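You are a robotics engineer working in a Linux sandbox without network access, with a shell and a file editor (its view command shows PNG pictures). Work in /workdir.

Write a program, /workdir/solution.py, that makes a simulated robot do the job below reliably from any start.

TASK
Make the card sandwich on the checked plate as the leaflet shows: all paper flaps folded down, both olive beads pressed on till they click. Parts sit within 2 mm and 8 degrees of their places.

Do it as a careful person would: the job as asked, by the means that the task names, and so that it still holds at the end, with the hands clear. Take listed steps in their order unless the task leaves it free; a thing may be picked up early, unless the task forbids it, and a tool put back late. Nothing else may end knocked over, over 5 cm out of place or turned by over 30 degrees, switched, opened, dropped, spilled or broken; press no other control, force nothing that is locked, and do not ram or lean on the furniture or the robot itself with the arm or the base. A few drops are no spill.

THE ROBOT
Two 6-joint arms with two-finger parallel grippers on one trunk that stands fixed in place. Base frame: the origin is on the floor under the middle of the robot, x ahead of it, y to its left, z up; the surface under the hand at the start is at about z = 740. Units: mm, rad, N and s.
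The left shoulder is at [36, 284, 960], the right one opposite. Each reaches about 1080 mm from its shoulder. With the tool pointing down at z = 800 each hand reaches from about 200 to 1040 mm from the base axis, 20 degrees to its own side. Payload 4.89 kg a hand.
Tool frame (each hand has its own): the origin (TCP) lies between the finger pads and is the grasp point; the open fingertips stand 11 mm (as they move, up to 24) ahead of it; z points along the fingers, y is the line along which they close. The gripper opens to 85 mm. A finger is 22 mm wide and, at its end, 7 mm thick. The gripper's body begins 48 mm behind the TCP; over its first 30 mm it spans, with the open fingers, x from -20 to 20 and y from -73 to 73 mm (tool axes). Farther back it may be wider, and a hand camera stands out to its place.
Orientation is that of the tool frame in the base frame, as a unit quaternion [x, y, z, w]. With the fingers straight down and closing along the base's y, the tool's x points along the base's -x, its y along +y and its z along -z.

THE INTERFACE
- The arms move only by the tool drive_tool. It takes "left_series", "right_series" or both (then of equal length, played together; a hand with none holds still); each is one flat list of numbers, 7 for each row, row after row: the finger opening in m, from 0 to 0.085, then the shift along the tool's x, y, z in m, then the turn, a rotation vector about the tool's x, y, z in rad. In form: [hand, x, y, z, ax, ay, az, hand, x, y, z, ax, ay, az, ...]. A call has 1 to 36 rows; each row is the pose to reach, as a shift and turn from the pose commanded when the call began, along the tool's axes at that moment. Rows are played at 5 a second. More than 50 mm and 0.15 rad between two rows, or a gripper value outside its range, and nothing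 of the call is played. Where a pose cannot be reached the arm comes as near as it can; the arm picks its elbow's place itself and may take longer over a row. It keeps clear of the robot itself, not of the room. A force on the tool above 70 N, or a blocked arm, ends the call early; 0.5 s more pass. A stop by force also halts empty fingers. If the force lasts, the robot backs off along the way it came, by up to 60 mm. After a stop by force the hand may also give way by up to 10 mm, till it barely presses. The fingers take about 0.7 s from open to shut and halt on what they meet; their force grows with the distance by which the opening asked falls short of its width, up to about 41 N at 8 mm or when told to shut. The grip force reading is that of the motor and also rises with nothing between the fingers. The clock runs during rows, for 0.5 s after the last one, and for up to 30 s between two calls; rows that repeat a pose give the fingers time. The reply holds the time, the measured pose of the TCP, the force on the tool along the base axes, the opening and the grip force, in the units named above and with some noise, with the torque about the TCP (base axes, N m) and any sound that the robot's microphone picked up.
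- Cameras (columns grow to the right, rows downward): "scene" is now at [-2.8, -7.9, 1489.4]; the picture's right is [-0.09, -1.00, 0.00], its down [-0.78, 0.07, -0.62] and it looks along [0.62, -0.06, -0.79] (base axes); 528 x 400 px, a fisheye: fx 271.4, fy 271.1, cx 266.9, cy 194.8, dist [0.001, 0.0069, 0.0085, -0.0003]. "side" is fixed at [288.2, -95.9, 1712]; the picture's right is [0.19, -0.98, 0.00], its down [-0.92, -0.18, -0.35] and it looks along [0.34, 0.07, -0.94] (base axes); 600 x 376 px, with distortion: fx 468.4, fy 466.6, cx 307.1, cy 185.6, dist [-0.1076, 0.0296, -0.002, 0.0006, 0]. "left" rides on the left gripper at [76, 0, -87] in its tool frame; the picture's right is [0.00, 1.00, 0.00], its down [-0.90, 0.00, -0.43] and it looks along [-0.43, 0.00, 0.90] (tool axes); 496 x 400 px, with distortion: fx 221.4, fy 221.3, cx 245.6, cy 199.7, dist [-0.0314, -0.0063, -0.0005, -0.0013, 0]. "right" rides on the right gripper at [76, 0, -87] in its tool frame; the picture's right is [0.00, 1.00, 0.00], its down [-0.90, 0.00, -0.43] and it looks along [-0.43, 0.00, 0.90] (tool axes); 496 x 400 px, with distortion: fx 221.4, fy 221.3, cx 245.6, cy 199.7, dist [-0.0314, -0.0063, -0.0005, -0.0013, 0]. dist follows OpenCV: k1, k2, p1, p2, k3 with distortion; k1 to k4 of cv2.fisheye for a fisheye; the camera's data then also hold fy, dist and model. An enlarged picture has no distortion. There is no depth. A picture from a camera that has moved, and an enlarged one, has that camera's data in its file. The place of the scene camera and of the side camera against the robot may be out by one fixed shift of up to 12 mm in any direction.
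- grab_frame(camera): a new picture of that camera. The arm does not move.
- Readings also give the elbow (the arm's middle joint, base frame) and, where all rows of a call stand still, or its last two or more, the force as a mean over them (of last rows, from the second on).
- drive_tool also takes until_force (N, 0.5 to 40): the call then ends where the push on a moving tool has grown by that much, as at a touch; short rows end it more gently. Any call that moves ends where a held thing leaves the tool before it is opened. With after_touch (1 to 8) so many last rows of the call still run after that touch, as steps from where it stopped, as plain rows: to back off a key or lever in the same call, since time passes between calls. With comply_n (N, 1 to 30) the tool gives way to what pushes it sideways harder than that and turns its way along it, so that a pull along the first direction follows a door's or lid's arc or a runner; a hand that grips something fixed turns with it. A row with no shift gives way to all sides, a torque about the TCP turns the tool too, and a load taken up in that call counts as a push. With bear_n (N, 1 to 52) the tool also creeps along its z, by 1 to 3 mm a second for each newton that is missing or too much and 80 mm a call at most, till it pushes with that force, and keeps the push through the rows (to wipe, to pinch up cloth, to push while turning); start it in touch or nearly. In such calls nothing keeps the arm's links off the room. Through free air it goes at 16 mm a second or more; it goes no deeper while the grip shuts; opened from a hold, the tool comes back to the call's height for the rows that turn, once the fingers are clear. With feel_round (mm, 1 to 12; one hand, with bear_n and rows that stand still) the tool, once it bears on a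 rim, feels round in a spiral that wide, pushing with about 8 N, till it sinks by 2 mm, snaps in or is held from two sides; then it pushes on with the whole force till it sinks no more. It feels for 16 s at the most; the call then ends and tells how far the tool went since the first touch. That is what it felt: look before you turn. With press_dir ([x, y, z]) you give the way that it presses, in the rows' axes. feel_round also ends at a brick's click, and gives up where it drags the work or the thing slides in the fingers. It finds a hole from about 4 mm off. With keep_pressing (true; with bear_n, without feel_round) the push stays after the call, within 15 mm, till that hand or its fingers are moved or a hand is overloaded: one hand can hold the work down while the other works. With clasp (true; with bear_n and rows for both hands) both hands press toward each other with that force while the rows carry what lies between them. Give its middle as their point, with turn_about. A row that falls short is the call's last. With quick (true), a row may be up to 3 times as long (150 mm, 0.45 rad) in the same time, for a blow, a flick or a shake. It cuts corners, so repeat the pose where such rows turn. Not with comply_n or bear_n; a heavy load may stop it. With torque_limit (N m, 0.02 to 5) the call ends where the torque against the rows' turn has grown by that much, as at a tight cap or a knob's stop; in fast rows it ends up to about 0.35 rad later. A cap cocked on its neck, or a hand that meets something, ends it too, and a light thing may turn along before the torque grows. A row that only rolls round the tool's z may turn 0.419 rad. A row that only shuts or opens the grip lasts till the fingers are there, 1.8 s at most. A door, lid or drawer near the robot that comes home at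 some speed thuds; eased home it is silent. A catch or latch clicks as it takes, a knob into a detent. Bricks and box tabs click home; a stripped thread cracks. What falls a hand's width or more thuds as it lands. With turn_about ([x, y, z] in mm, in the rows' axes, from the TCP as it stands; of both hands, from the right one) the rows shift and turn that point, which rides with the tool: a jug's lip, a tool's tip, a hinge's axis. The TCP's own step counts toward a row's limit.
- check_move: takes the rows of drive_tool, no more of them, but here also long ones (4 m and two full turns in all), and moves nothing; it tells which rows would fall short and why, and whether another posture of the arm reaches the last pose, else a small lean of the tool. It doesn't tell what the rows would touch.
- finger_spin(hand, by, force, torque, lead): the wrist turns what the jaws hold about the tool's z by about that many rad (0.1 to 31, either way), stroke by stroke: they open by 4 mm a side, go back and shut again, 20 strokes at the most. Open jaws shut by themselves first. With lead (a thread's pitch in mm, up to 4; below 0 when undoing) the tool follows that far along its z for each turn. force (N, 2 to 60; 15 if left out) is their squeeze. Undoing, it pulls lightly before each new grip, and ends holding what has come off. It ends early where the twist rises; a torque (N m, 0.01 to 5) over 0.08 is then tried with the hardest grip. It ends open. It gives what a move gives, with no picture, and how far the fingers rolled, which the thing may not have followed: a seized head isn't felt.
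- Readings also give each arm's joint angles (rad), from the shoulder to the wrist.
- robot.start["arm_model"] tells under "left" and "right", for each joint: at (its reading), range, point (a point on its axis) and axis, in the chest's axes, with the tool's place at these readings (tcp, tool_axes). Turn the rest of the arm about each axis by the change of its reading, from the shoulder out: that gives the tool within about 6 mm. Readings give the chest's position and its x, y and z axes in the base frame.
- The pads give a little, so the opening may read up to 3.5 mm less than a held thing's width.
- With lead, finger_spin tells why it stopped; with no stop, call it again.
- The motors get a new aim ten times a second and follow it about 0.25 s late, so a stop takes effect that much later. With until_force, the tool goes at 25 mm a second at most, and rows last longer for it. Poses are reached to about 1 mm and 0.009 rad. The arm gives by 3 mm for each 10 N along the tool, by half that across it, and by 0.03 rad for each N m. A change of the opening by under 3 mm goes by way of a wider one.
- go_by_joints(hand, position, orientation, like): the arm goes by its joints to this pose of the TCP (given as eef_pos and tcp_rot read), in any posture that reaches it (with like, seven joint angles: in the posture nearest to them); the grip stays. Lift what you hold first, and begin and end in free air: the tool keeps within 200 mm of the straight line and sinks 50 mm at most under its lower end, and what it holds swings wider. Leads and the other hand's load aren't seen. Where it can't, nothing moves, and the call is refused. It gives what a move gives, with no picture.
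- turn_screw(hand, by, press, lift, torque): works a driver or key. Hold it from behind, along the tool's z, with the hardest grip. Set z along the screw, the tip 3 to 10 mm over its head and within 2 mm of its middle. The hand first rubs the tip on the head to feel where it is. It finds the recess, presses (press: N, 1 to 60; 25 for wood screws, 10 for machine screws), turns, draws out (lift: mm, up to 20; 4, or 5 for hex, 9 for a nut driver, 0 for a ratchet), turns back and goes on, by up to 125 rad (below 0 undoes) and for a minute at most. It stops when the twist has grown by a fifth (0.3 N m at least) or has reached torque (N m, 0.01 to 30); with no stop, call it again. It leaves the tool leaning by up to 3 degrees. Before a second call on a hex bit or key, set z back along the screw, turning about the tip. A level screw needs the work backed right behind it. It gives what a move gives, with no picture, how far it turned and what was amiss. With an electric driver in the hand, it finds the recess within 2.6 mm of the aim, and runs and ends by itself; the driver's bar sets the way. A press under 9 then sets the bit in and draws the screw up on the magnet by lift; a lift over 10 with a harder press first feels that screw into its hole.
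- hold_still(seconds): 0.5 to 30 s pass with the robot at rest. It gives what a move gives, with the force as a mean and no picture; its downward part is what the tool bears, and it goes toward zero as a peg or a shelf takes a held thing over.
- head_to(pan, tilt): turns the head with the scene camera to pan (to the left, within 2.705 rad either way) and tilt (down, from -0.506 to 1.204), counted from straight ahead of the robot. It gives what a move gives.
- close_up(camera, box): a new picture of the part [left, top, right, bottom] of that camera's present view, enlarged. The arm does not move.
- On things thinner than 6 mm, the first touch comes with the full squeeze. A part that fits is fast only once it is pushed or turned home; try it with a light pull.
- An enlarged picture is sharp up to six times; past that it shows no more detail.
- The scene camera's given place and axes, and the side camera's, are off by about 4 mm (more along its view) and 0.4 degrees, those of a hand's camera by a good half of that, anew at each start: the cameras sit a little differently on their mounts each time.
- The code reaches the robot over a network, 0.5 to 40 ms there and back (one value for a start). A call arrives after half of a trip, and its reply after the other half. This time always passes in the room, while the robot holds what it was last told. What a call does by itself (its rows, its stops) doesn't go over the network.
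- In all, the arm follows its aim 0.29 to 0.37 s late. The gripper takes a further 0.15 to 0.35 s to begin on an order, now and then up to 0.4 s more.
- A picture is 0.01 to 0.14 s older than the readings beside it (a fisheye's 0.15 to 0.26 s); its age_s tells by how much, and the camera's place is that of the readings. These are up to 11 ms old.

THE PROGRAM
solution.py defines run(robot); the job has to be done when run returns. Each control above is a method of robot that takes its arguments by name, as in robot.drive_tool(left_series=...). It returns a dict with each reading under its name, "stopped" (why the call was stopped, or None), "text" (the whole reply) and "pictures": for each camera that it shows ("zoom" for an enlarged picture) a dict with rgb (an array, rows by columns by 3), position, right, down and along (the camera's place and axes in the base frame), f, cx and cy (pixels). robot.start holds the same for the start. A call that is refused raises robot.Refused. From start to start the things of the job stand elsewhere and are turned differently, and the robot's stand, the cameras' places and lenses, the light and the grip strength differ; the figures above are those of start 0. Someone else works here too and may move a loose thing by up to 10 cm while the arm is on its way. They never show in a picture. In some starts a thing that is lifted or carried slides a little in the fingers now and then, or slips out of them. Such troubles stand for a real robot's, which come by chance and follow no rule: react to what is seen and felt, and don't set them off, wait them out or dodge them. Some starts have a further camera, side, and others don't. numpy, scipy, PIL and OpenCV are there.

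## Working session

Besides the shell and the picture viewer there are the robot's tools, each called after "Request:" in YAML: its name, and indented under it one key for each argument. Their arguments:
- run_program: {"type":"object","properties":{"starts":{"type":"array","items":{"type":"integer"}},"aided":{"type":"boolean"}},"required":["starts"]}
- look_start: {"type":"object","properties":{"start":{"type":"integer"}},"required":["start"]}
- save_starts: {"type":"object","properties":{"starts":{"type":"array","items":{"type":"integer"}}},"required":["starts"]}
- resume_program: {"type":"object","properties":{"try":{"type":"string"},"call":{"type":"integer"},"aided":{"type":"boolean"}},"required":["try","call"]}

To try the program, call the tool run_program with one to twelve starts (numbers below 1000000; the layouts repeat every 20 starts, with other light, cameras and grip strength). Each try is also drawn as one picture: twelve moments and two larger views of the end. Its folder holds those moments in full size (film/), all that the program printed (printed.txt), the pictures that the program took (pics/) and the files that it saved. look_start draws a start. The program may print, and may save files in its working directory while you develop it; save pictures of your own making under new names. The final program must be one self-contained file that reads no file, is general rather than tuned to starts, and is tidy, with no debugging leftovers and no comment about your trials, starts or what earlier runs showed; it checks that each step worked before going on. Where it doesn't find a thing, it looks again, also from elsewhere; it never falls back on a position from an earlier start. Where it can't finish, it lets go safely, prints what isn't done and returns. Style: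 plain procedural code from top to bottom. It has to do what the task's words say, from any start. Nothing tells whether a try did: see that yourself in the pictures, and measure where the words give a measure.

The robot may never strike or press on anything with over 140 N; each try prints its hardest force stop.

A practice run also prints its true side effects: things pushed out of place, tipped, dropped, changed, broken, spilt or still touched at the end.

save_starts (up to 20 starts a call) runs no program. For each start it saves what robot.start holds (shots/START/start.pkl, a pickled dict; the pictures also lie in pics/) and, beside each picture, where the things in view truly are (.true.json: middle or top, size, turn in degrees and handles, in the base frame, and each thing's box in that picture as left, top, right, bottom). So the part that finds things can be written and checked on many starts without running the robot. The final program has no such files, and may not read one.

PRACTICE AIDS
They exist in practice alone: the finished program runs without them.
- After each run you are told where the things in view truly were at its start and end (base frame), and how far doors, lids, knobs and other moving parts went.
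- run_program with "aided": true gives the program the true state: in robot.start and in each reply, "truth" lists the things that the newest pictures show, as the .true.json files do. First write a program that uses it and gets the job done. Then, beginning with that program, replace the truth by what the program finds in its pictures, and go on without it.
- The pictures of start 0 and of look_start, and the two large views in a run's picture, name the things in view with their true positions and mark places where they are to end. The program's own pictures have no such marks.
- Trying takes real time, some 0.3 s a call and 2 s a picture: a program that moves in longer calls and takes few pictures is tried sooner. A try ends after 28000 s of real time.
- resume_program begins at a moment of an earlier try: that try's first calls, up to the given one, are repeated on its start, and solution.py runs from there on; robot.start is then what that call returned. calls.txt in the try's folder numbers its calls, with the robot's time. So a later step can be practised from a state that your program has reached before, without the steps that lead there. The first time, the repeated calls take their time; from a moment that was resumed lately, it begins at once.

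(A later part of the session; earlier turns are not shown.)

```bash
cd /workdir; grep -H "until_force.*stopped" runs/0{25,28,29,30,31,32,33,36,44}*/log.txt | sed -e 's/runs.//; s/.log.txt//; s/stopped in.*hand): //; s/the force on the tool changed.*/chg/; s/  call..until_force.://' | cut -c1-150 | head -50; grep -h "\] bead \[" runs/0{25,28,29,30,31,32,33,36,44}*/log.txt | cut -c1-100 | head -30
```

```text
025_start40:[180]   call {'until_force': 4} l [615.2 -34.6 825.4] [ 0.34 -0.11 -0.11] tip 807.6 F [0.4, -0.7, 0.0] op 63.4 25.8 chg
025_start41:[184]   call {'until_force': 4} l [665.3 -35.  823.9] [ 0.12 -0.8   0.34] tip 806.2 F [0.0, 0.8, 0.4] op 63.7 29.4 chg
025_start41:[250]   call {'until_force': 4} r [666.3 -33.5 825.8] [0.22 1.26 0.57] tip 806.0 F [0.1, 0.0, 0.8] op 55.7 34.5 chg
025_start42:[295]   call {'until_force': 4} r [715.3 -83.6 823. ] [-0.16 -0.   90.49] tip 804.4 F [1.0, -1.4, -0.8] op 60.5 18.2 chg
025_start42:[361]   call {'until_force': 4} l [714.6 -85.  821.8] [ 0.23 -0.23  0.57] tip 804.5 F [0.1, 0.1, 0.5] op 65.6 35.1 chg
025_start42:[422]   call {'until_force': 4} l [716.5 -85.3 822.8] [ 0.  -0.   0.8] tip 804.6 F [0.2, 0.2, -1.1] op 61.9 33.1 chg
025_start42:[458]   call {'until_force': 4} r [716.6 -84.5 823.3] [0.11 0.46 1.03] tip 803.7 F [0.3, 0.2, -1.2] op 56.5 34.3 chg
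025_start43:[286]   call {'until_force': 4} r [566.3  64.1 823.4] [-0.4  -0.08 90.32] tip 804.8 F [0.3, 0.2, 0.0] op 60.5 17.3 chg
025_start43:[446]   call {'until_force': 4} r [566.9  64.2 827.3] [-0.12  0.46  0.92] tip 807.8 F [0.0, -0.2, 0.2] op 56.8 31.1 chg
025_start45:[531]   call {'until_force': 3} r [ 515.4 -125.5  765.4] [ 0.08  0.24 90.08] tip 741.1 F [0.0, 0.1, 0.1] op 15.7 19.0 chg
025_start46:[354]   call {'until_force': 4} l [716.6 -35.2 822.7] [0.11 0.12 0.69] tip 805.5 F [0.2, 0.1, -0.1] op 65.7 26.8 chg
025_start46:[542]   call {'until_force': 3} l [519.2 -63.9 767.5] [  0.11  -0.02 -15.06] tip 743.2 F [0.6, 0.4, 0.7] op 15.7 28.8 chg
025_start46:[575]   call {'until_force': 3} r [518.6 -62.6 767.6] [-0.08  0.08 89.68] tip 743.3 F [0.5, 0.1, -0.4] op 16.1 28.2 chg
025_start46:[606]   call {'until_force': 3} r [519.6 -62.6 766.9] [-0.16 -0.16 89.92] tip 742.6 F [0.1, 0.7, 0.4] op 15.9 29.2 chg
025_start46:[637]   call {'until_force': 3} r [518.8 -62.5 766.8] [-0.08 -0.08 89.84] tip 742.5 F [0.5, -1.1, 0.3] op 15.9 29.1 chg
025_start46:[670]   call {'until_force': 3} r [519.1 -63.1 768.2] [ 0.08 -0.08 89.84] tip 743.9 F [0.6, 0.1, 0.7] op 15.7 28.9 chg
025_start46:[703]   call {'until_force': 3} r [519.9 -63.5 767.9] [ 0.   -0.   89.84] tip 743.6 F [0.2, -0.2, 0.9] op 15.2 29.0 chg
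025_start46:[733]   call {'until_force': 3} r [519.6 -62.7 767.4] [ 0.32  0.16 89.84] tip 743.1 F [-0.3, -0.1, 0.7] op 15.6 28.9 chg
025_start46:[765]   call {'until_force': 3} r [519.9 -63.  767.2] [ 0.08  0.08 90.  ] tip 742.9 F [0.2, 0.3, -0.2] op 15.4 28.7 chg
025_start46:[799]   call {'until_force': 3} r [518.9 -62.8 763.3] [ 0.08  0.24 90.16] tip 739.1 F [-0.9, -0.1, 0.4] op 11.9 18.2 chg
025_start46:[829]   call {'until_force': 3} r [519.2 -62.7 767.9] [-0.    0.32 90.08] tip 743.6 F [0.7, 0.3, -0.5] op 16.3 28.9 chg
025_start46:[861]   call {'until_force': 3} r [519.3 -63.4 768.4] [ 0.   -0.16 90.  ] tip 744.1 F [-0.4, -0.4, 0.6] op 15.9 28.5 chg
025_start46:[894]   call {'until_force': 3} r [519.6 -63.4 767.4] [ 0.    0.16 89.84] tip 743.1 F [-0.3, 0.1, 0.9] op 16.1 28.9 chg
025_start46:[926]   call {'until_force': 3} r [519.6 -62.3 767.2] [-0.08  0.24 89.68] tip 742.9 F [0.4, 0.1, 0.3] op 16.2 29.0 chg
028_start44:[83]   call {'until_force': 4} l [ 615.4 -134.8  823.9] [ -0.24   0.08 -89.68] tip 805.3 F [0.4, -1.2, -0.4] op 60.5 12.6 chg
028_start49:[292]   call {'until_force': 4} r [614.7 -86.6 822.7] [ 0.32  0.16 90.16] tip 804.1 F [0.8, 2.3, 0.0] op 60.5 12.4 chg
028_start49:[384]   call {'until_force': 4} l [614.3 -84.9 824. ] [0.34 0.11 0.  ] tip 804.7 F [0.4, 0.0, 0.3] op 57.6 25.8 chg
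028_start49:[415]   call {'until_force': 4} l [614.8 -85.4 824.6] [-0.12 -0.34 -0.23] tip 806.4 F [-0.2, 0.8, -0.1] op 61.9 27.4 chg
028_start49:[450]   call {'until_force': 4} r [614.  -86.4 823.9] [ 0.11 -0.11  0.11] tip 804.3 F [-1.0, 0.7, 0.8] op 56.3 27.0 chg
028_start49:[524]   call {'until_force': 3} l [ 431.7 -120.5  765.4] [ -0.08   0.08 -89.92] tip 741.1 F [-0.5, 0.2, 0.4] op 15.6 31.8 chg
028_start50:[446]   call {'until_force': 4} r [666.  -34.9 823.2] [ 0.    0.11 -0.11] tip 803.6 F [-1.1, 0.1, -0.2] op 56.6 27.5 chg
028_start52:[222]   call {'until_force': 4} r [ 665.2 -135.4  822.1] [ 0.14 -0.57  5.84] tip 801.9 F [-0.7, 0.0, -0.7] op 53.7 29.6 chg
028_start52:[413]   call {'until_force': 4} l [ 665.2 -135.3  823.2] [ 0.   -0.11  0.34] tip 805.1 F [0.8, -0.4, -1.0] op 62.3 29.6 chg
028_start53:[186]   call {'until_force': 4} l [616.2 -34.3 824.2] [-0.11 -0.34  0.11] tip 806.5 F [-0.4, -0.9, 0.3] op 64.0 35.6 chg
028_start53:[381]   call {'until_force': 4} l [615.  -34.  825.1] [-0.35  1.26  0.34] tip 805.7 F [-0.5, -0.1, -0.6] op 57.5 38.9 chg
028_start54:[389]   call {'until_force': 4} l [616.5 -34.3 824.3] [-0.12 -0.23 -0.23] tip 804.9 F [-0.7, -1.2, -0.3] op 57.5 22.0 chg
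028_start56:[542]   call {'until_force': 3} r [530.9   1.1 766.2] [ -0.16   0.   -90.08] tip 741.9 F [-0.2, 0.2, -0.7] op 15.4 31.0 chg
028_start56:[652]   call {'until_force': 3} l [530.5 -74.6 764.8] [ -0.16  -0.   -89.84] tip 740.5 F [0.0, -0.9, 1.1] op 15.6 31.9 chg
028_start58:[84]   call {'until_force': 4} l [615.8 -36.3 822.1] [  0.49  -0.   -90.08] tip 803.5 F [0.6, 1.1, 0.1] op 60.5 12.7 chg
028_start58:[355]   call {'until_force': 4} l [616.5 -35.8 820.7] [ 0.   -0.   -0.11] tip 803.4 F [-0.4, -0.7, -0.4] op 65.5 29.3 chg
028_start59:[86]   call {'until_force': 4} l [615.6  13.2 821.1] [  0.97  -0.   -90.16] tip 802.5 F [0.2, 0.0, 0.1] op 60.3 21.9 chg
028_start59:[500]   call {'until_force': 3} l [398.8  60.8 765.1] [  0.08  -0.08 -90.  ] tip 740.8 F [0.6, -0.4, 0.8] op 15.3 45.2 chg
029_start2:[332]   call {'until_force': 4} r [ 733.7 -120.1  795.4] [ 60.28   4.25 -85.97] tip 779.2 F [0.5, -0.7, 1.1] op 69.8 0.3 chg
031_start7:[157]   call {'until_force': 4} l [ 614.6 -136.2  823.8] [-0.24 -0.08 88.87] tip 805.2 F [-0.2, -0.5, -0.5] op 60.4 12.0 chg
031_start7:[159]   call {'until_force': 10} l [ 615.1 -135.9  817.3] [-0.08  0.08 88.7 ] tip 798.7 F [-2.5, 0.9, 0.0] op 60.4 11.3 chg
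031_start7:[162]   call {'until_force': 10} l [ 614.5 -135.   796.2] [-0.08  0.24 89.03] tip 777.4 F [-0.6, 0.3, 0.0] op 59.5 8.7 chg
031_start7:[163]   call {'until_force': 10} l [ 614.6 -135.2  795.8] [-0.   -0.16 88.7 ] tip 777.0 F [-1.3, -1.1, -0.5] op 59.5 9.0 chg
031_start7:[164]   call {'until_force': 10} l [ 614.9 -135.2  795.7] [-0.   -0.16 88.54] tip 776.9 F [-3.7, -0.1, 0.9] op 59.5 9.0 chg
036_start115:[224]   call {'until_force': 4} r [615.6 -34.5 822.8] [-0.01  0.11  6.07] tip 802.7 F [-0.1, -0.5, 0.3] op 53.8 34.8 chg
036_start115:[345]   call {'until_force': 4} l [645.   88.8 769.7] [ 6.64 -5.72  4.25] tip 757.8 F [0.5, 0.4, 1.4] op 82.4 0.1 chg
[509] bead [ 575.46 -186.23  748.49    0.16    0.97    0.16] 0.176 0.063
[541] bead [ 514.75 -125.42  748.05   -0.04    1.01    0.08] 0.2 0.057
[518] bead [644.25 156.57 761.72  -0.06  -0.01  -0.99] 0.271 0.094
[554] bead [519.41 -63.79 749.4    0.07   0.05  -1.  ] 0.351 0.032
[584] bead [519.59 -63.32 749.1    0.12   0.01  -1.  ] 0.341 0.031
[615] bead [520.31 -64.   749.63   0.08   0.03  -0.98] 0.333 0.056
[646] bead [519.21 -63.37 749.91   0.1   -0.04  -1.  ] 0.341 0.051
[679] bead [519.77 -64.04 749.57   0.08  -0.05  -1.  ] 0.314 0.033
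[712] bead [520.38 -63.75 749.68   0.09   0.06  -1.01] 0.351 0.049
[743] bead [520.44 -63.58 749.26   0.09  -0.02  -1.  ] 0.321 0.0
[775] bead [520.15 -64.55 749.73   0.1   -0.01  -1.  ] 0.339 0.052
[808] bead [519.55 -64.66 749.47   0.08   0.05  -1.  ] 0.338 0.019
[839] bead [519.53 -63.66 749.6    0.11   0.02  -1.  ] 0.354 0.047
[870] bead [519.94 -63.75 749.31   0.    -0.    -1.  ] 0.345 0.064
[904] bead [519.99 -63.72 749.48   0.12   0.    -1.  ] 0.332 0.053
[502] bead [810.19 -50.01 748.82  -0.96   0.01  -0.3 ] 0.184 -0.0
[537] bead [ 426.8  -128.84  748.37   -0.03    1.      0.07] 0.208 0.059
[515] bead [ 649.88 -333.06  748.51    0.22   -0.96    0.14] 0.168 0.045
[554] bead [531.34   6.96 748.28  -0.04  -1.     0.06] 0.251 0.051
[612] bead [935.97 103.88 786.27  -0.41  -0.18   0.91] 1.145 1.082
[631] bead [661.69  97.75 771.94  -0.98   0.19  -0.05] 0.323 0.102
[664] bead [530.08 -74.34 748.17  -0.04   1.     0.08] 0.192 0.033
[477] bead [461.36  72.84 747.28   0.88  -0.47   0.09] 0.218 0.088
[509] bead [397.83  61.39 747.69  -0.02  -1.     0.04] 0.199 0.076
[590] bead [854.07  27.27 749.54  -0.11  -0.07   0.99] 0.73 0.71
```

```bash
cd /workdir; awk '{printf "%s:%s%s ", $1,$2,($4=="close_up"?"C":"")}' runs/047_start132/calls.txt | tr ' ' '\n' | grep -E ":55[0-9]\." | tr '\n' ' '; cat > solution.py <<'E'
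def run(robot):
    print(robot.start['left_eef_pos'],robot.start['stopped'])
    robot.close_up(camera='scene',box=[215,110,295,174])
    robot.grab_frame(camera='left')
    for k in range(4):
        r=robot.drive_tool(left_series=[0.024,0,0,0.001]*3); print(r['left_eef_pos'],r['left_force'],r['left_ft_torque'])
E
```

```text
367:550.1 368:550.1C 369:551.6 370:551.6C 371:553.2 372:556.9 373:556.9C 374:558.5 375:559.4 
```

Request:
resume_program:
  try: "047_start132"
  call: 374

```text
start 132: the program crashed; ended at 559 s after 3 calls; force stops 0; side effects: none; picture: runs/048_start132/film.png
truly, at the start (base frame, mm): pale bread tile middle [607.0, 15.0, 767.0], turned -90.0 degrees; punched lettuce card middle [783.0, -365.0, 766.0], turned -86.0 degrees; punched ham card middle [783.0, 95.0, 766.0], turned -96.0 degrees; punched cheese card middle [783.0, -260.0, 766.0], turned -82.0 degrees; punched onion card middle [695.0, -365.0, 766.0], turned -93.0 degrees; dark bread tile middle [607.0, -285.0, 767.0], turned -90.0 degrees; punched bacon card middle [695.0, -10.0, 766.0], turned -86.0 degrees; punched tomato card middle [783.0, -10.0, 766.0], turned -96.0 degrees; punched egg card middle [695.0, 95.0, 766.0], turned -82.0 degrees; seeded bread tile middle [695.0, -260.0, 767.0], turned -90.0 degrees; olive bead middle [779.0, -176.0, 762.0], turned -127.0 degrees; olive bead middle [861.0, 99.0, 750.0], turned -44.0 degrees; dark bread tile right flap middle [607.0, -316.0, 775.0], turned to 67.0 degrees (shut 180.0, open 0.0); dark bread tile far flap middle [639.0, -285.0, 775.0], turned to 64.0 degrees (shut 180.0, open 0.0); dark bread tile near flap middle [574.0, -285.0, 775.0], turned to 60.0 degrees (shut 180.0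, open 0.0); dark bread tile left flap middle [607.0, -255.0, 775.0], turned to 70.0 degrees (shut 180.0, open 0.0)
truly, at the end (base frame, mm): pale bread tile middle [665.0, -134.0, 769.0], turned -90.0 degrees; punched ham card middle [666.0, -134.0, 777.0], turned -90.0 degrees; punched cheese card middle [666.0, -135.0, 780.0], turned -90.0 degrees; dark bread tile middle [666.0, -135.0, 788.0], turned -90.0 degrees; punched bacon card middle [666.0, -135.0, 793.0], turned -89.0 degrees; punched tomato card middle [666.0, -135.0, 796.0], turned -90.0 degrees; punched egg card middle [666.0, -135.0, 799.0], turned -90.0 degrees; seeded bread tile middle [665.0, -135.0, 804.0], turned -90.0 degrees; olive bead middle [655.0, -124.0, 819.0], turned 157.0 degrees; olive bead middle [920.0, 57.0, 750.0], turned -44.0 degrees; sandwich leaflet middle [955.0, -210.0, 873.0], turned -93.0 degrees; sandwich parts board middle [695.0, -135.0, 752.0], turned -90.0 degrees; dark bread tile left flap middle [666.0, -111.0, 791.0], turned to 180.0 degrees (shut 180.0, open 0.0); yellow napkin middle [781.0, 340.0, 763.0], its own corners [[733.0, 355.0, 740.0], [703.0, 306.0, 792.0], [880.0, 319.0, 768.0], [821.0, 305.0, 740.0]], 20% lying open; checked plate middle [666.0, -135.0, 786.0], turned -90.0 degrees; dark bread tile near flap middle [641.0, -135.0, 791.0], turned to 180.0 degrees (shut 180.0, open 0.0)
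truly, parts that move: dark bread tile right flap turns from 180 (shut) to 0 (open) degrees: 67 at the start, 67 to 67 on the way, 67 at the end; dark bread tile far flap turns from 180 (shut) to 0 (open) degrees: 64 at the start, 64 to 64 on the way, 64 at the end; dark bread tile near flap turns from 180 (shut) to 0 (open) degrees: 60 at the start, 60 to 180 on the way, 180 at the end; dark bread tile left flap turns from 180 (shut) to 0 (open) degrees: 70 at the start, 70 to 180 on the way, 180 at the end; pale bread tile near flap turns from 180 (shut) to 0 (open) degrees: 180 at the start, 180 to 180 on the way, 180 at the end
[915.9, 57.5, 790.2] stopped in row 5 (left hand): the force on the tool changed by as much as was asked; the commanded pose now lies on the row's line, as far along as the tool got
Traceback (most recent call last):
  File "solution.py", line 6, in run
    r=robot.drive_tool(left_series=[0.024,0,0,0.001]*3); print(r['left_eef_pos'],r['left_force'],r['left_ft_torque'])
Refused: series must hold 7 numbers for each row
```

```bash
cd /workdir/dev; ls; wc -l src/*.py; cat ed.py; cat final.py
```

```text
_res.py
a1.py
a2.py
a3.py
b1.py
b2.py
b3.py
body.py
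bp.py
bp2.py
bp3.py
bp4.py
build.sh
c1.py
cal0.py
chk.py
cr.py
dbg.py
drop.py
e.py
e1.py
ed.py
final.py
final_035.py
final_042.py
h1.py
h2.py
lf.py
lib.py
lib0.py
m.png
m2.png
mkres.py
mont.py
off.py
old_core.py
p1.py
p2.py
p3.py
p4.py
p5.py
p6.py
p7.py
probe.py
quiet.py
resume.py
seq.py
side0.png
side18.png
side9.png
st.py
stacks.pkl
sum.py
sum2.py
sum3.py
sv.py
t1.py
t2.py
t3.py
t4.py
t5.py
t6.py
t7.py
t8.py
t9.py
tab.py
tab2.py
u1.py
u2.py
u3.py
u4.py
u5.py
u6.py
u7.py
util.py
v1.py
v2.py
v3.py
import re,glob
def sub(name,new):
    for f in glob.glob('/workdir/src/*.py'):
        s=open(f).read(); m=re.search(r'^def '+name+r'\(.*?(?=^def |^# ----|\Z)',s,re.S|re.M)
        if m: open(f,'w').write(s[:m.start()]+(new.strip('\n')+'\n\n\n' if new else '')+s[m.end():]); return
    raise SystemExit('no '+name)
def rep(a,b):
    hits=[f for f in glob.glob('/workdir/src/*.py') for _ in range(open(f).read().count(a))]
    assert len(hits)==1,(a,hits); s=open(hits[0]).read(); open(hits[0],'w').write(s.replace(a,b))
import glob,re,ast
s=''.join(open(f).read() for f in sorted(glob.glob('/workdir/src/*.py')))
out=[l for l in s.split('\n') if not re.match(r'\s*(dbg\w*\(|state\["dbg"\])',l)]
s='\n'.join(out).rstrip('\n')+'\n'
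assert 'dbg' not in s
ast.parse(s)
open('/workdir/solution.py','w').write(s)
print(len(out),'lines; long:',[(i+1,len(l)) for i,l in enumerate(out) if len(l)>120])wc: 'src/*.py': No such file or directory
```

```bash
cd /workdir/dev; cat src/a_core.py src/b_plate.py
```

```text
cat: src/a_core.py: No such file or directory
cat: src/b_plate.py: No such file or directory
```

```bash
cd /workdir/dev; cat src/c_see.py
```

```text
cat: src/c_see.py: No such file or directory
```

```bash
cd /workdir/dev; cat src/d_job.py
```

```text
cat: src/d_job.py: No such file or directory
```

```bash
cd /workdir; wc -l src/*.py; cat src/a_core.py src/b_plate.py
```

```text
  302 src/a_core.py
  128 src/b_plate.py
  303 src/c_see.py
  395 src/d_job.py
 1128 total
"""Builds the card sandwich on the checked plate.

The hand cameras are first calibrated on the plate's checks. Each card is found by its two holes and its
colours, gripped by its edges and threaded onto the plate's pins, and the flaps of the two lower bread tiles
are folded in. Last, a bead is pressed onto each pin till it clicks.

Units are mm, rad and N, in the base frame.
A pose is (x, y, z, lean about x, lean about y, yaw); with all angles zero the tool points down.
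"""
import itertools
import re

import cv2
import numpy as np
from scipy import ndimage, signal
from scipy.optimize import least_squares
from scipy.spatial.transform import Rotation

UP = np.array([0.0, 0.0, 1.0])
LEVEL = np.eye(3)
SIDE = {"left": 1, "right": -1}
TOOL_DOWN = np.diag([-1.0, 1.0, -1.0])
ARM_ROOT = np.array([60.0, 420.0, 960.0])  # of the left arm; the right one is opposite
WRIST_REACH = 918.0
WRIST_TO_TCP = 242.0
LENS_PLACE = np.array([75.6, 0.0, -86.5])
LENS_AXES = np.array([[0.0, 1.0, 0.0], [-0.9026, 0.0, -0.4305], [-0.4305, 0.0, 0.9026]]).T

TABLE = 740.0
PLATE_HEIGHT = 25.5
PLATE_RADIUS = 66.0
CHECK = 9.833  # side of one square of the plate's pattern
PIN = np.array([-11.0, 11.0, 0.0])  # the left pin, from the plate's middle; the right one is opposite
PIN_SPAN = 2 * np.linalg.norm(PIN)
PIN_HEIGHT = 53.0
CLEAR_HEIGHT = TABLE + PLATE_HEIGHT + PIN_HEIGHT + 45
HOLE_RADIUS = 2.75
FLAP_THICKNESS = 0.5
OVERHANG = 8.0  # how far the fingertips reach below a gripped card
LEAFLET_GAP = 175.0  # the leaflet's foot is at least this far behind the plate's middle
LEAFLET_LEAN = 0.65  # how far it leans back for each mm of height
MAP_HALF = (295, 290)

# The layers in the leaflet's order. Size: x, y and thickness. Skew: turn of the edges against the holes.
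# Tint: log red/green and log blue/green of the middle, then of the rest of the face.
# Crust: log brightness of the flaps against the face. Round: it can be gripped from any side.
CARDS = {
    "pale bread": {"size": (60, 57, 6), "tint": (0.10, -0.02, 0.10, -0.01), "crust": -0.2},
    "lettuce": {"size": (60, 69, 3), "tint": (-0.20, -0.67, -0.22, -0.71), "round": True},
    "ham": {"size": (57, 64, 3), "tint": (0.37, -0.02, 0.34, -0.01), "round": True},
    "cheese": {"size": (54, 54, 3), "tint": (0.22, -1.10, 0.21, -1.07), "skew": 0.105},
    "onion": {"size": (56, 56, 3), "tint": (0.19, 0.18, 0.28, 0.28), "round": True},
    "dark bread": {"size": (60, 57, 6), "tint": (0.10, -0.02, 0.10, -0.01), "crust": -0.7},
    "bacon": {"size": (46, 66, 3), "tint": (0.54, -0.25, 0.51, -0.23)},
    "tomato": {"size": (58, 58, 3), "tint": (1.17, -0.33, 1.21, -0.30), "round": True},
    "egg": {"size": (56, 62, 3), "tint": (0.32, -1.33, -0.01, -0.02), "round": True},
    "seeded bread": {"size": (60, 57, 6), "tint": (0.21, -0.34, 0.22, -0.35)},
}
# Radius and height of the bead's outline about its middle, from the bored end to the red end.
BEAD = np.array([[5.0, -10.0], [8.0, -6.0], [8.0, 4.0], [4.5, 9.0], [2.6, 10.0]])
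CAP_HEIGHT = 9.5

# What is known so far: the newest readings, the commanded poses, the calibration and the plate's pose.
state = {}


class Unfinished(Exception):
    """A step could not be done."""


# ---------------------------------------------------------------- geometry

def turn(angle):
    return Rotation.from_rotvec(UP * angle).as_matrix()


def unit(v):
    return v / np.linalg.norm(v, axis=-1, keepdims=True)


def wrap(angle, period=2 * np.pi):
    return (angle + period / 2) % period - period / 2


def heading(v):
    return np.arctan2(v[1], v[0])


def make_pose(place, yaw=0.0, lean=(0.0, 0.0)):
    return np.array([*place, lean[0], lean[1], yaw], float)


def shifted(pose, shift):
    return pose + np.r_[shift, 0.0, 0.0, 0.0]


def at_height(pose, height):
    return shifted(pose, UP * (height - pose[2]))


def axes_of(pose):
    return Rotation.from_rotvec([pose[3], pose[4], 0.0]).as_matrix() @ turn(pose[5]) @ TOOL_DOWN


def lean_to(direction):
    """The rotation vector that tips the vertical over to this direction."""
    hinge = np.cross(UP, direction)
    return hinge / max(np.linalg.norm(hinge), 1e-9) * np.arctan2(np.linalg.norm(hinge), direction[2])


def pose_of(place, axes, near_yaw):
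    lean = lean_to(-axes[:, 2])
    flat = Rotation.from_rotvec(-lean).as_matrix() @ axes @ TOOL_DOWN
    return make_pose(place, near_yaw + wrap(heading(flat[:, 0]) - near_yaw), lean)


def tip_ahead(opening):
    """How far the fingertips stand ahead of the TCP."""
    return np.interp(opening, [0, 16, 28, 40, 48, 57, 70, 85], [23.9, 24.3, 23.7, 22.5, 21.3, 19.5, 16.1, 11.0])


def behind(pose, distance):
    return shifted(pose, -axes_of(pose)[:, 2] * distance)


def overreach(hand, pose):
    """By how much the pose lies farther ahead than the arm reaches."""
    x, y, z = behind(pose, WRIST_TO_TCP)[:3] - ARM_ROOT * [1, SIDE[hand], 1]
    return max(0.0, x - np.sqrt(max(0.0, WRIST_REACH ** 2 - y ** 2 - z ** 2)))


def drawn_in(hand, pose):
    """The pose, drawn back toward the robot till it is within reach and clear of the leaflet."""
    too_close = pose[0] + 25 - state["leaflet"] - LEAFLET_LEAN * (pose[2] - TABLE)
    return shifted(pose, [-max(overreach(hand, pose), too_close), 0, 0])


# ---------------------------------------------------------------- moving

def read(hand, name):
    return np.array(state["reply"][f"{hand}_{name}"], float)


def measured(hand):
    axes = Rotation.from_quat(read(hand, "tcp_rot")).as_matrix()
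    return pose_of(read(hand, "eef_pos"), axes, state["aim"][hand][5])


def track_aim(hand, goal):
    """Keeps up the commanded pose, which rows count from. Returns whether the hand got to its goal."""
    error = measured(hand) - goal
    reached = not state["reply"]["stopped"] and np.linalg.norm(error[:3]) < 8
    gain = np.repeat([0.4, 0.2], 3) * (np.linalg.norm(read(hand, "force")) < 2)
    if not reached:
        gain[:6 if abs(error[3:]).max() > 0.015 else 3] = 1
    state["aim"][hand] = goal + gain * error
    return reached


def play(hand, poses, openings, **options):
    """Drives through the poses, one a row. Returns False if the hand stopped early or fell short."""
    for first in range(0, len(poses), 20):
        base = state["aim"][hand]
        axes = axes_of(base)
        series = []
        for pose, opening in zip(poses[first:first + 20], openings[first:first + 20]):
            shift = axes.T @ (pose[:3] - base[:3]) / 1000
            series += [opening / 1000, *shift, *Rotation.from_matrix(axes.T @ axes_of(pose)).as_rotvec()]
        reply = state["robot"].drive_tool(**{f"{hand}_series": [float(v) for v in series]}, **options)
        state["reply"], state["opening"][hand] = reply, opening
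        state["clicked"] |= bool(re.search(r"^heard.*(snap|click)", reply["text"], re.MULTILINE))
        dbg_call(hand, options)
        if not track_aim(hand, pose):
            return False
    return True


def move(hand, *goals, step=45.0, opening=None, settle=0, **options):
    """Goes through the goals in straight lines, by at most step a row."""
    poses, last = [], state["aim"][hand]
    for goal in goals:
        way = goal - last
        count = int(max(np.linalg.norm(way[:3]) / step, (np.hypot(*way[3:5]) + abs(way[5])) / 0.14)) + 1
        poses += [last + way * (k + 1) / count for k in range(count)]
        last = goal
    poses += [last] * settle
    opening = state["opening"][hand] if opening is None else opening
    return play(hand, poses, [opening] * len(poses), **options)


def travel(hand, goal, **options):
    """Goes up, across above the pins and down to the goal, or as near to it as is safe at speed."""
    corners = [at_height(pose, CLEAR_HEIGHT) for pose in (state["aim"][hand], goal) if pose[2] < CLEAR_HEIGHT]
    return move(hand, *(drawn_in(hand, pose) for pose in (*corners, goal)), **options)


def set_fingers(hand, opening):
    """Opens or shuts slowly. While they shut, the hand backs off so that the fingertips keep their depth."""
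    now = float(np.clip(read(hand, "opening"), 0, 85))
    openings = [*np.linspace(now, opening, int(abs(opening - now) / 5) + 2)[1:], opening]
    rises = [max(0.0, tip_ahead(gap) - tip_ahead(now)) for gap in openings]
    play(hand, [behind(state["aim"][hand], rise) for rise in rises], openings)


def park(hand):
    """Takes the hand to its own side. Returns whether it got there."""
    here, rest = state["aim"][hand], make_pose([450, 420 * SIDE[hand], 1000])
    return np.linalg.norm(here - rest) < 10 or move(hand, drawn_in(hand, at_height(here, max(here[2], 930))), rest)


def use(hand):
    """Takes the other hand out of this one's way."""
    other = "right" if hand == "left" else "left"
    if not any(park(other) for _ in range(3)):
        raise Unfinished(f"the {other} hand could not be taken out of the way")
    return hand


# ---------------------------------------------------------------- pictures

def camera(picture, fix=np.zeros(7), white=1.0):
    """A picture with its pinhole model, corrected by fix (shift, turn, focal scale) and white balance."""
    axes = Rotation.from_matrix(np.stack([picture["right"], picture["down"], picture["along"]], 1)).as_matrix()
    return {"rgb": (picture["rgb"] / white).astype(np.float32),
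            "place": picture["position"] + axes @ fix[:3],
            "axes": axes @ Rotation.from_rotvec(fix[3:6]).as_matrix(),
            "f": picture["f"] * (1 + fix[6]),
            "centre": np.array([picture["cx"], picture["cy"]])}


def project(view, points):
    q = (points - view["place"]) @ view["axes"]
    return q[..., :2] / q[..., 2:] * view["f"] + view["centre"]


def rays(view, pixels):
    flat = (pixels - view["centre"]) / view["f"]
    return unit(np.concatenate([flat, np.ones_like(flat[..., :1])], -1) @ view["axes"].T)


def on_level(view, pixels, height):
    way = rays(view, pixels)
    return view["place"] + way * (height - view["place"][2]) / way[..., 2:]


def triangulate(views, points):
    """Where the lines of sight through these points meet, and by how much they miss."""
    ways = [unit(point - view["place"]) for view, point in zip(views, points)]
    across = [LEVEL - np.outer(way, way) for way in ways]
    spot = np.linalg.solve(sum(across), sum(a @ view["place"] for a, view in zip(across, views)))
    return spot, max(np.linalg.norm(a @ (spot - view["place"])) for a, view in zip(across, views))


def snap(hand, point, half):
    """An enlarged picture from the hand's camera, reaching half to each side of the point."""
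    pose, lens = measured(hand), state["lens"][hand]
    q = ((point - pose[:3]) @ axes_of(pose) - LENS_PLACE) @ LENS_AXES
    flat = q[:2] / q[2]
    pixel = flat * (1 + lens["dist"][0] * flat @ flat) * lens["f"] + [lens["cx"], lens["cy"]]
    reach = np.clip(half * lens["f"] / q[2], 20, 190) * np.array([1.25, 1.0])
    middle = np.clip(pixel, reach, lens["rgb"].shape[1::-1] - reach)
    box = [round(edge) for edge in (*(middle - reach), *(middle + reach))]
    return state["robot"].close_up(camera=hand, box=box)["pictures"]["zoom"]


def look(hand, point, half):
    return camera(snap(hand, point, half), state["fix"][hand], state["white"][hand])


def viewpoint(point, distance, yaw=0.0, pitch=0.0):
    """The pose from which the hand's camera looks straight at the point."""
    pose = make_pose(point, yaw, turn(yaw)[:2, 1] * pitch)
    return shifted(pose, -axes_of(pose) @ (LENS_PLACE + LENS_AXES[:, 2] * distance))


def look_twice(hand, point, half, outward=0):
    """A stereo pair of the point, from standpoints shifted outward to the hand's own side."""
    views = []
    for aside in (outward - 55, outward + 55):
        travel(hand, make_pose(point + [-20, aside * SIDE[hand], 115]), opening=85, settle=2)
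        views.append(look(hand, point, half))
    return views


def lattice(middle, axes, half, grain):
    """Evenly spaced points of a plane; half is one reach, or one for each of its axes."""
    x, y = (np.arange(-count, count + 1) * grain for count in np.round(np.ones(2) * half / grain))
    return middle + x[:, None, None] * axes[:, 0] + y[None, :, None] * axes[:, 1]


def colours(view, points):
    """The colours that the view shows at a grid of points."""
    pixels = project(view, points).astype(np.float32)
    return cv2.remap(view["rgb"], pixels[..., 0], pixels[..., 1], cv2.INTER_LINEAR, borderMode=cv2.BORDER_REPLICATE)


def tint(rgb):
    """Log red/green and log blue/green, which depend little on the brightness."""
    light = np.log(rgb + 5)
    return light[..., [0, 2]] - light[..., [1]]


# ---------------------------------------------------------------- the plate

def spot_checks(view, middle, half, grain, yaws):
    """Strength, middle and yaw of the best match with the plate's checks."""
    points = lattice(middle, LEVEL, half, grain)
    blue = tint(colours(view, points)) @ [-1, 1]
    blue -= ndimage.gaussian_filter(blue, CHECK / grain)
    disc = np.linalg.norm(lattice(0, LEVEL, 6 * CHECK, grain), axis=2) < 6 * CHECK
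    matches = []
    for yaw in yaws:
        phase = (points @ turn(yaw))[..., :2] * np.pi / CHECK
        waves = signal.fftconvolve(blue[..., None] * np.exp(1j * phase), disc[..., None] / disc.sum(), "same", (0, 1))
        strength = abs(waves).min(2)
        best = np.unravel_index(strength.argmax(), strength.shape)
        offset = wrap(np.angle(waves[best]) - phase[best] - np.pi / 2, np.pi) * CHECK / np.pi
        matches.append((strength[best], points[best] + turn(yaw)[:, :2] @ offset, yaw))
    return max(matches, key=lambda match: match[0])


def find_plate():
    """Rough place and yaw of the plate, from the head camera."""
    robot = state["robot"]
    for pan, tilt in [(0, 0.87), (0.45, 0.87), (-0.45, 0.87), (0, 0.65), (0, 1.1)]:
        robot.head_to(pan=pan, tilt=tilt)
        robot.hold_still(seconds=0.5)
        view = camera(robot.close_up(camera="scene", box=[164, 110, 364, 290])["pictures"]["zoom"])
        middle = on_level(view, view["centre"], TABLE + PLATE_HEIGHT)
        strength, middle, yaw = spot_checks(view, middle, 400, 2.5, np.radians(np.arange(-45, 45, 3)))
        dbg("plate", strength, middle, yaw)
        if strength > 0.05:
            return middle, yaw
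    raise Unfinished("the checked plate was not found")


def check_edges(view, middle, yaw):
    """Pixels on the visible edges between checks, with each edge's place, normal and polarity on the plate."""
    lines = [(i, j) for i in range(-5, 6) for j in np.arange(-5.5, 6) if np.hypot(i, j) < 5.6]
    spots = np.array([[i, j, 0] for i, j in lines] + [[j, i, 0] for i, j in lines]) * CHECK
    normals = np.repeat(LEVEL[:2], len(lines), 0)
    across = np.linspace(-3, 3, 61)
    cuts = spots[:, None] + normals[:, None] * across[:, None]
    rgb = np.array([colours(view, (cuts + normals[:, None, [1, 0, 2]] * along) @ turn(yaw).T + middle)
                    for along in np.linspace(-2.5, 2.5, 7)], float)
    slope = ndimage.gaussian_filter1d(rgb[..., 0].mean(0), 3, order=1, axis=1)
    weight = np.clip(abs(slope) - 0.4 * abs(slope).max(1, keepdims=True), 1e-9, None)
    offset = weight @ across / weight.sum(1)
    blue = tint(rgb.mean(0)) @ [-1, 1]
    free = (rgb[..., 2].min((0, 2)) > 0.6 * rgb[..., 2].max((0, 2))) & (abs(blue[:, 0] - blue[:, -1]) > 0.12)
    seen = project(view, (spots + normals * offset[:, None])[free] @ turn(yaw).T + middle)
    return seen, spots[free], normals[free], np.sign(slope.sum(1))[free]


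def edge_errors(view, edges, middle, yaw):
    """How far each seen edge lies from where a plate at this pose has it."""
    seen, spots, normals, _ = edges
    return (((on_level(view, seen, middle[2]) - middle) @ turn(yaw) - spots) * normals).sum(1)


def white_point(view, middle):
    """The colour cast, from the white checks."""
    rgb = colours(view, lattice(middle, LEVEL, 38, 1.0)).reshape(-1, 3) + 1
    blue = rgb[:, 2] / rgb[:, 0]
    white = rgb[(blue < np.quantile(blue, 0.2)) & (rgb[:, 1] > np.median(rgb[:, 1]))]
    white = white[white.max(1) <= max(250, np.quantile(white.max(1), 0.2))]
    return np.median(white / white[:, 1:2], 0)


def calibrate(hand, middle, yaw, distance):
    """Fits the hand camera's mounting error and the plate's pose to seven views of the checks."""
    records = []
    for swing, pitch, farther, aside in [(0, -0.2, 100, 0), (1.4, 0, 10, 0), (0.7, -0.35, 0, 0), (-0.9, 0, 10, 0),
                                         (0, 0, 0, -90), (0, 0, 0, 90), (0, 0.3, 0, 0)]:
        pose = viewpoint(middle + [0, aside, 0], distance + farther, -SIDE[hand] * swing, pitch)
        move(hand, pose, opening=85, settle=3)
        picture = snap(hand, middle, 68 if records else 90)
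        _, middle, yaw = spot_checks(camera(picture), middle, 100, 1.0, yaw + np.radians(np.arange(-2, 3)))
        records.append((picture, check_edges(camera(picture), middle, yaw)))

    def misfit(x):
        errors = [edge_errors(camera(shot, x[:7]), edges, x[7:10], x[10]) - edges[3] * x[11] for shot, edges in records]
        return np.concatenate([*errors, [x[6] * 20]])

    fit = least_squares(misfit, np.r_[np.zeros(7), middle, yaw, 0], loss="soft_l1", f_scale=0.1, x_scale="jac")
    view, middle = camera(picture, fit.x[:7]), fit.x[7:10]
    pins = np.array([PIN, -PIN])[:, None] + UP * np.linspace(5, 40, 15)[:, None]
    yaws = [fit.x[10], wrap(fit.x[10] + np.pi / 2, np.pi)]
    yaw = min(yaws, key=lambda angle: colours(view, middle + pins @ turn(angle).T)[..., 2].mean())
    state["fix"][hand], state["white"][hand], state["plate"] = fit.x[:7], white_point(view, middle), (middle, yaw)
    dbg("calib", hand, fit.x.round(4), yaw, np.median(abs(fit.fun)).round(3), len(fit.fun), state["white"][hand])
    return len(fit.fun) > 300 and np.median(abs(fit.fun)) < 0.25


def refine_plate(view, middle, yaw, leeway):
    """Updates the plate's pose, if the view shows it within leeway of this one."""
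    edges = check_edges(view, middle, yaw)
    if len(edges[0]) < 15:
        dbg("track few", len(edges[0]))
        return False
    fit = least_squares(lambda x: edge_errors(view, edges, middle + [x[0], x[1], 0], yaw + x[2] / 50),
                        np.zeros(3), loss="soft_l1", f_scale=0.1)
    dbg("track", leeway, middle + [*fit.x[:2], 0] - state["plate"][0], np.degrees(yaw + fit.x[2] / 50), len(fit.fun), (abs(fit.fun) < 0.4).sum())
    if abs(fit.x).max() > leeway or (abs(fit.fun) < 0.4).sum() < max(15, 0.55 * len(fit.fun)):
        return False
    state["plate"] = middle + [*fit.x[:2], 0], yaw + fit.x[2] / 50
    return True


def plate_in_place(hand):
    """Whether the loose plate is still where it was, judged from where the hand is now."""
    return refine_plate(look(hand, state["plate"][0], 70), *state["plate"], 1.5)


def follow_plate(hand):
    """Finds the plate again from straight above, and returns that view."""
    middle, yaw = state["plate"]
    for height, half in [(100, 70), (200, 170), (100, 70), (300, 250), (130, 75)]:
        travel(hand, make_pose(middle + [70, 0, height]), step=35, settle=2)
        view = look(hand, middle, half)
        strength, spot, angle = spot_checks(view, middle, half + 20, 2.0, yaw + np.radians(np.arange(-44, 45, 2)))
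        near = np.linalg.norm(spot - middle) < 12
        dbg("follow", strength, spot - middle, angle)
        if strength > 0.03:
            middle = spot
            if near and half < 100 and refine_plate(view, spot, angle, 2.5):
                return view
    raise Unfinished("the plate was lost from sight")
```

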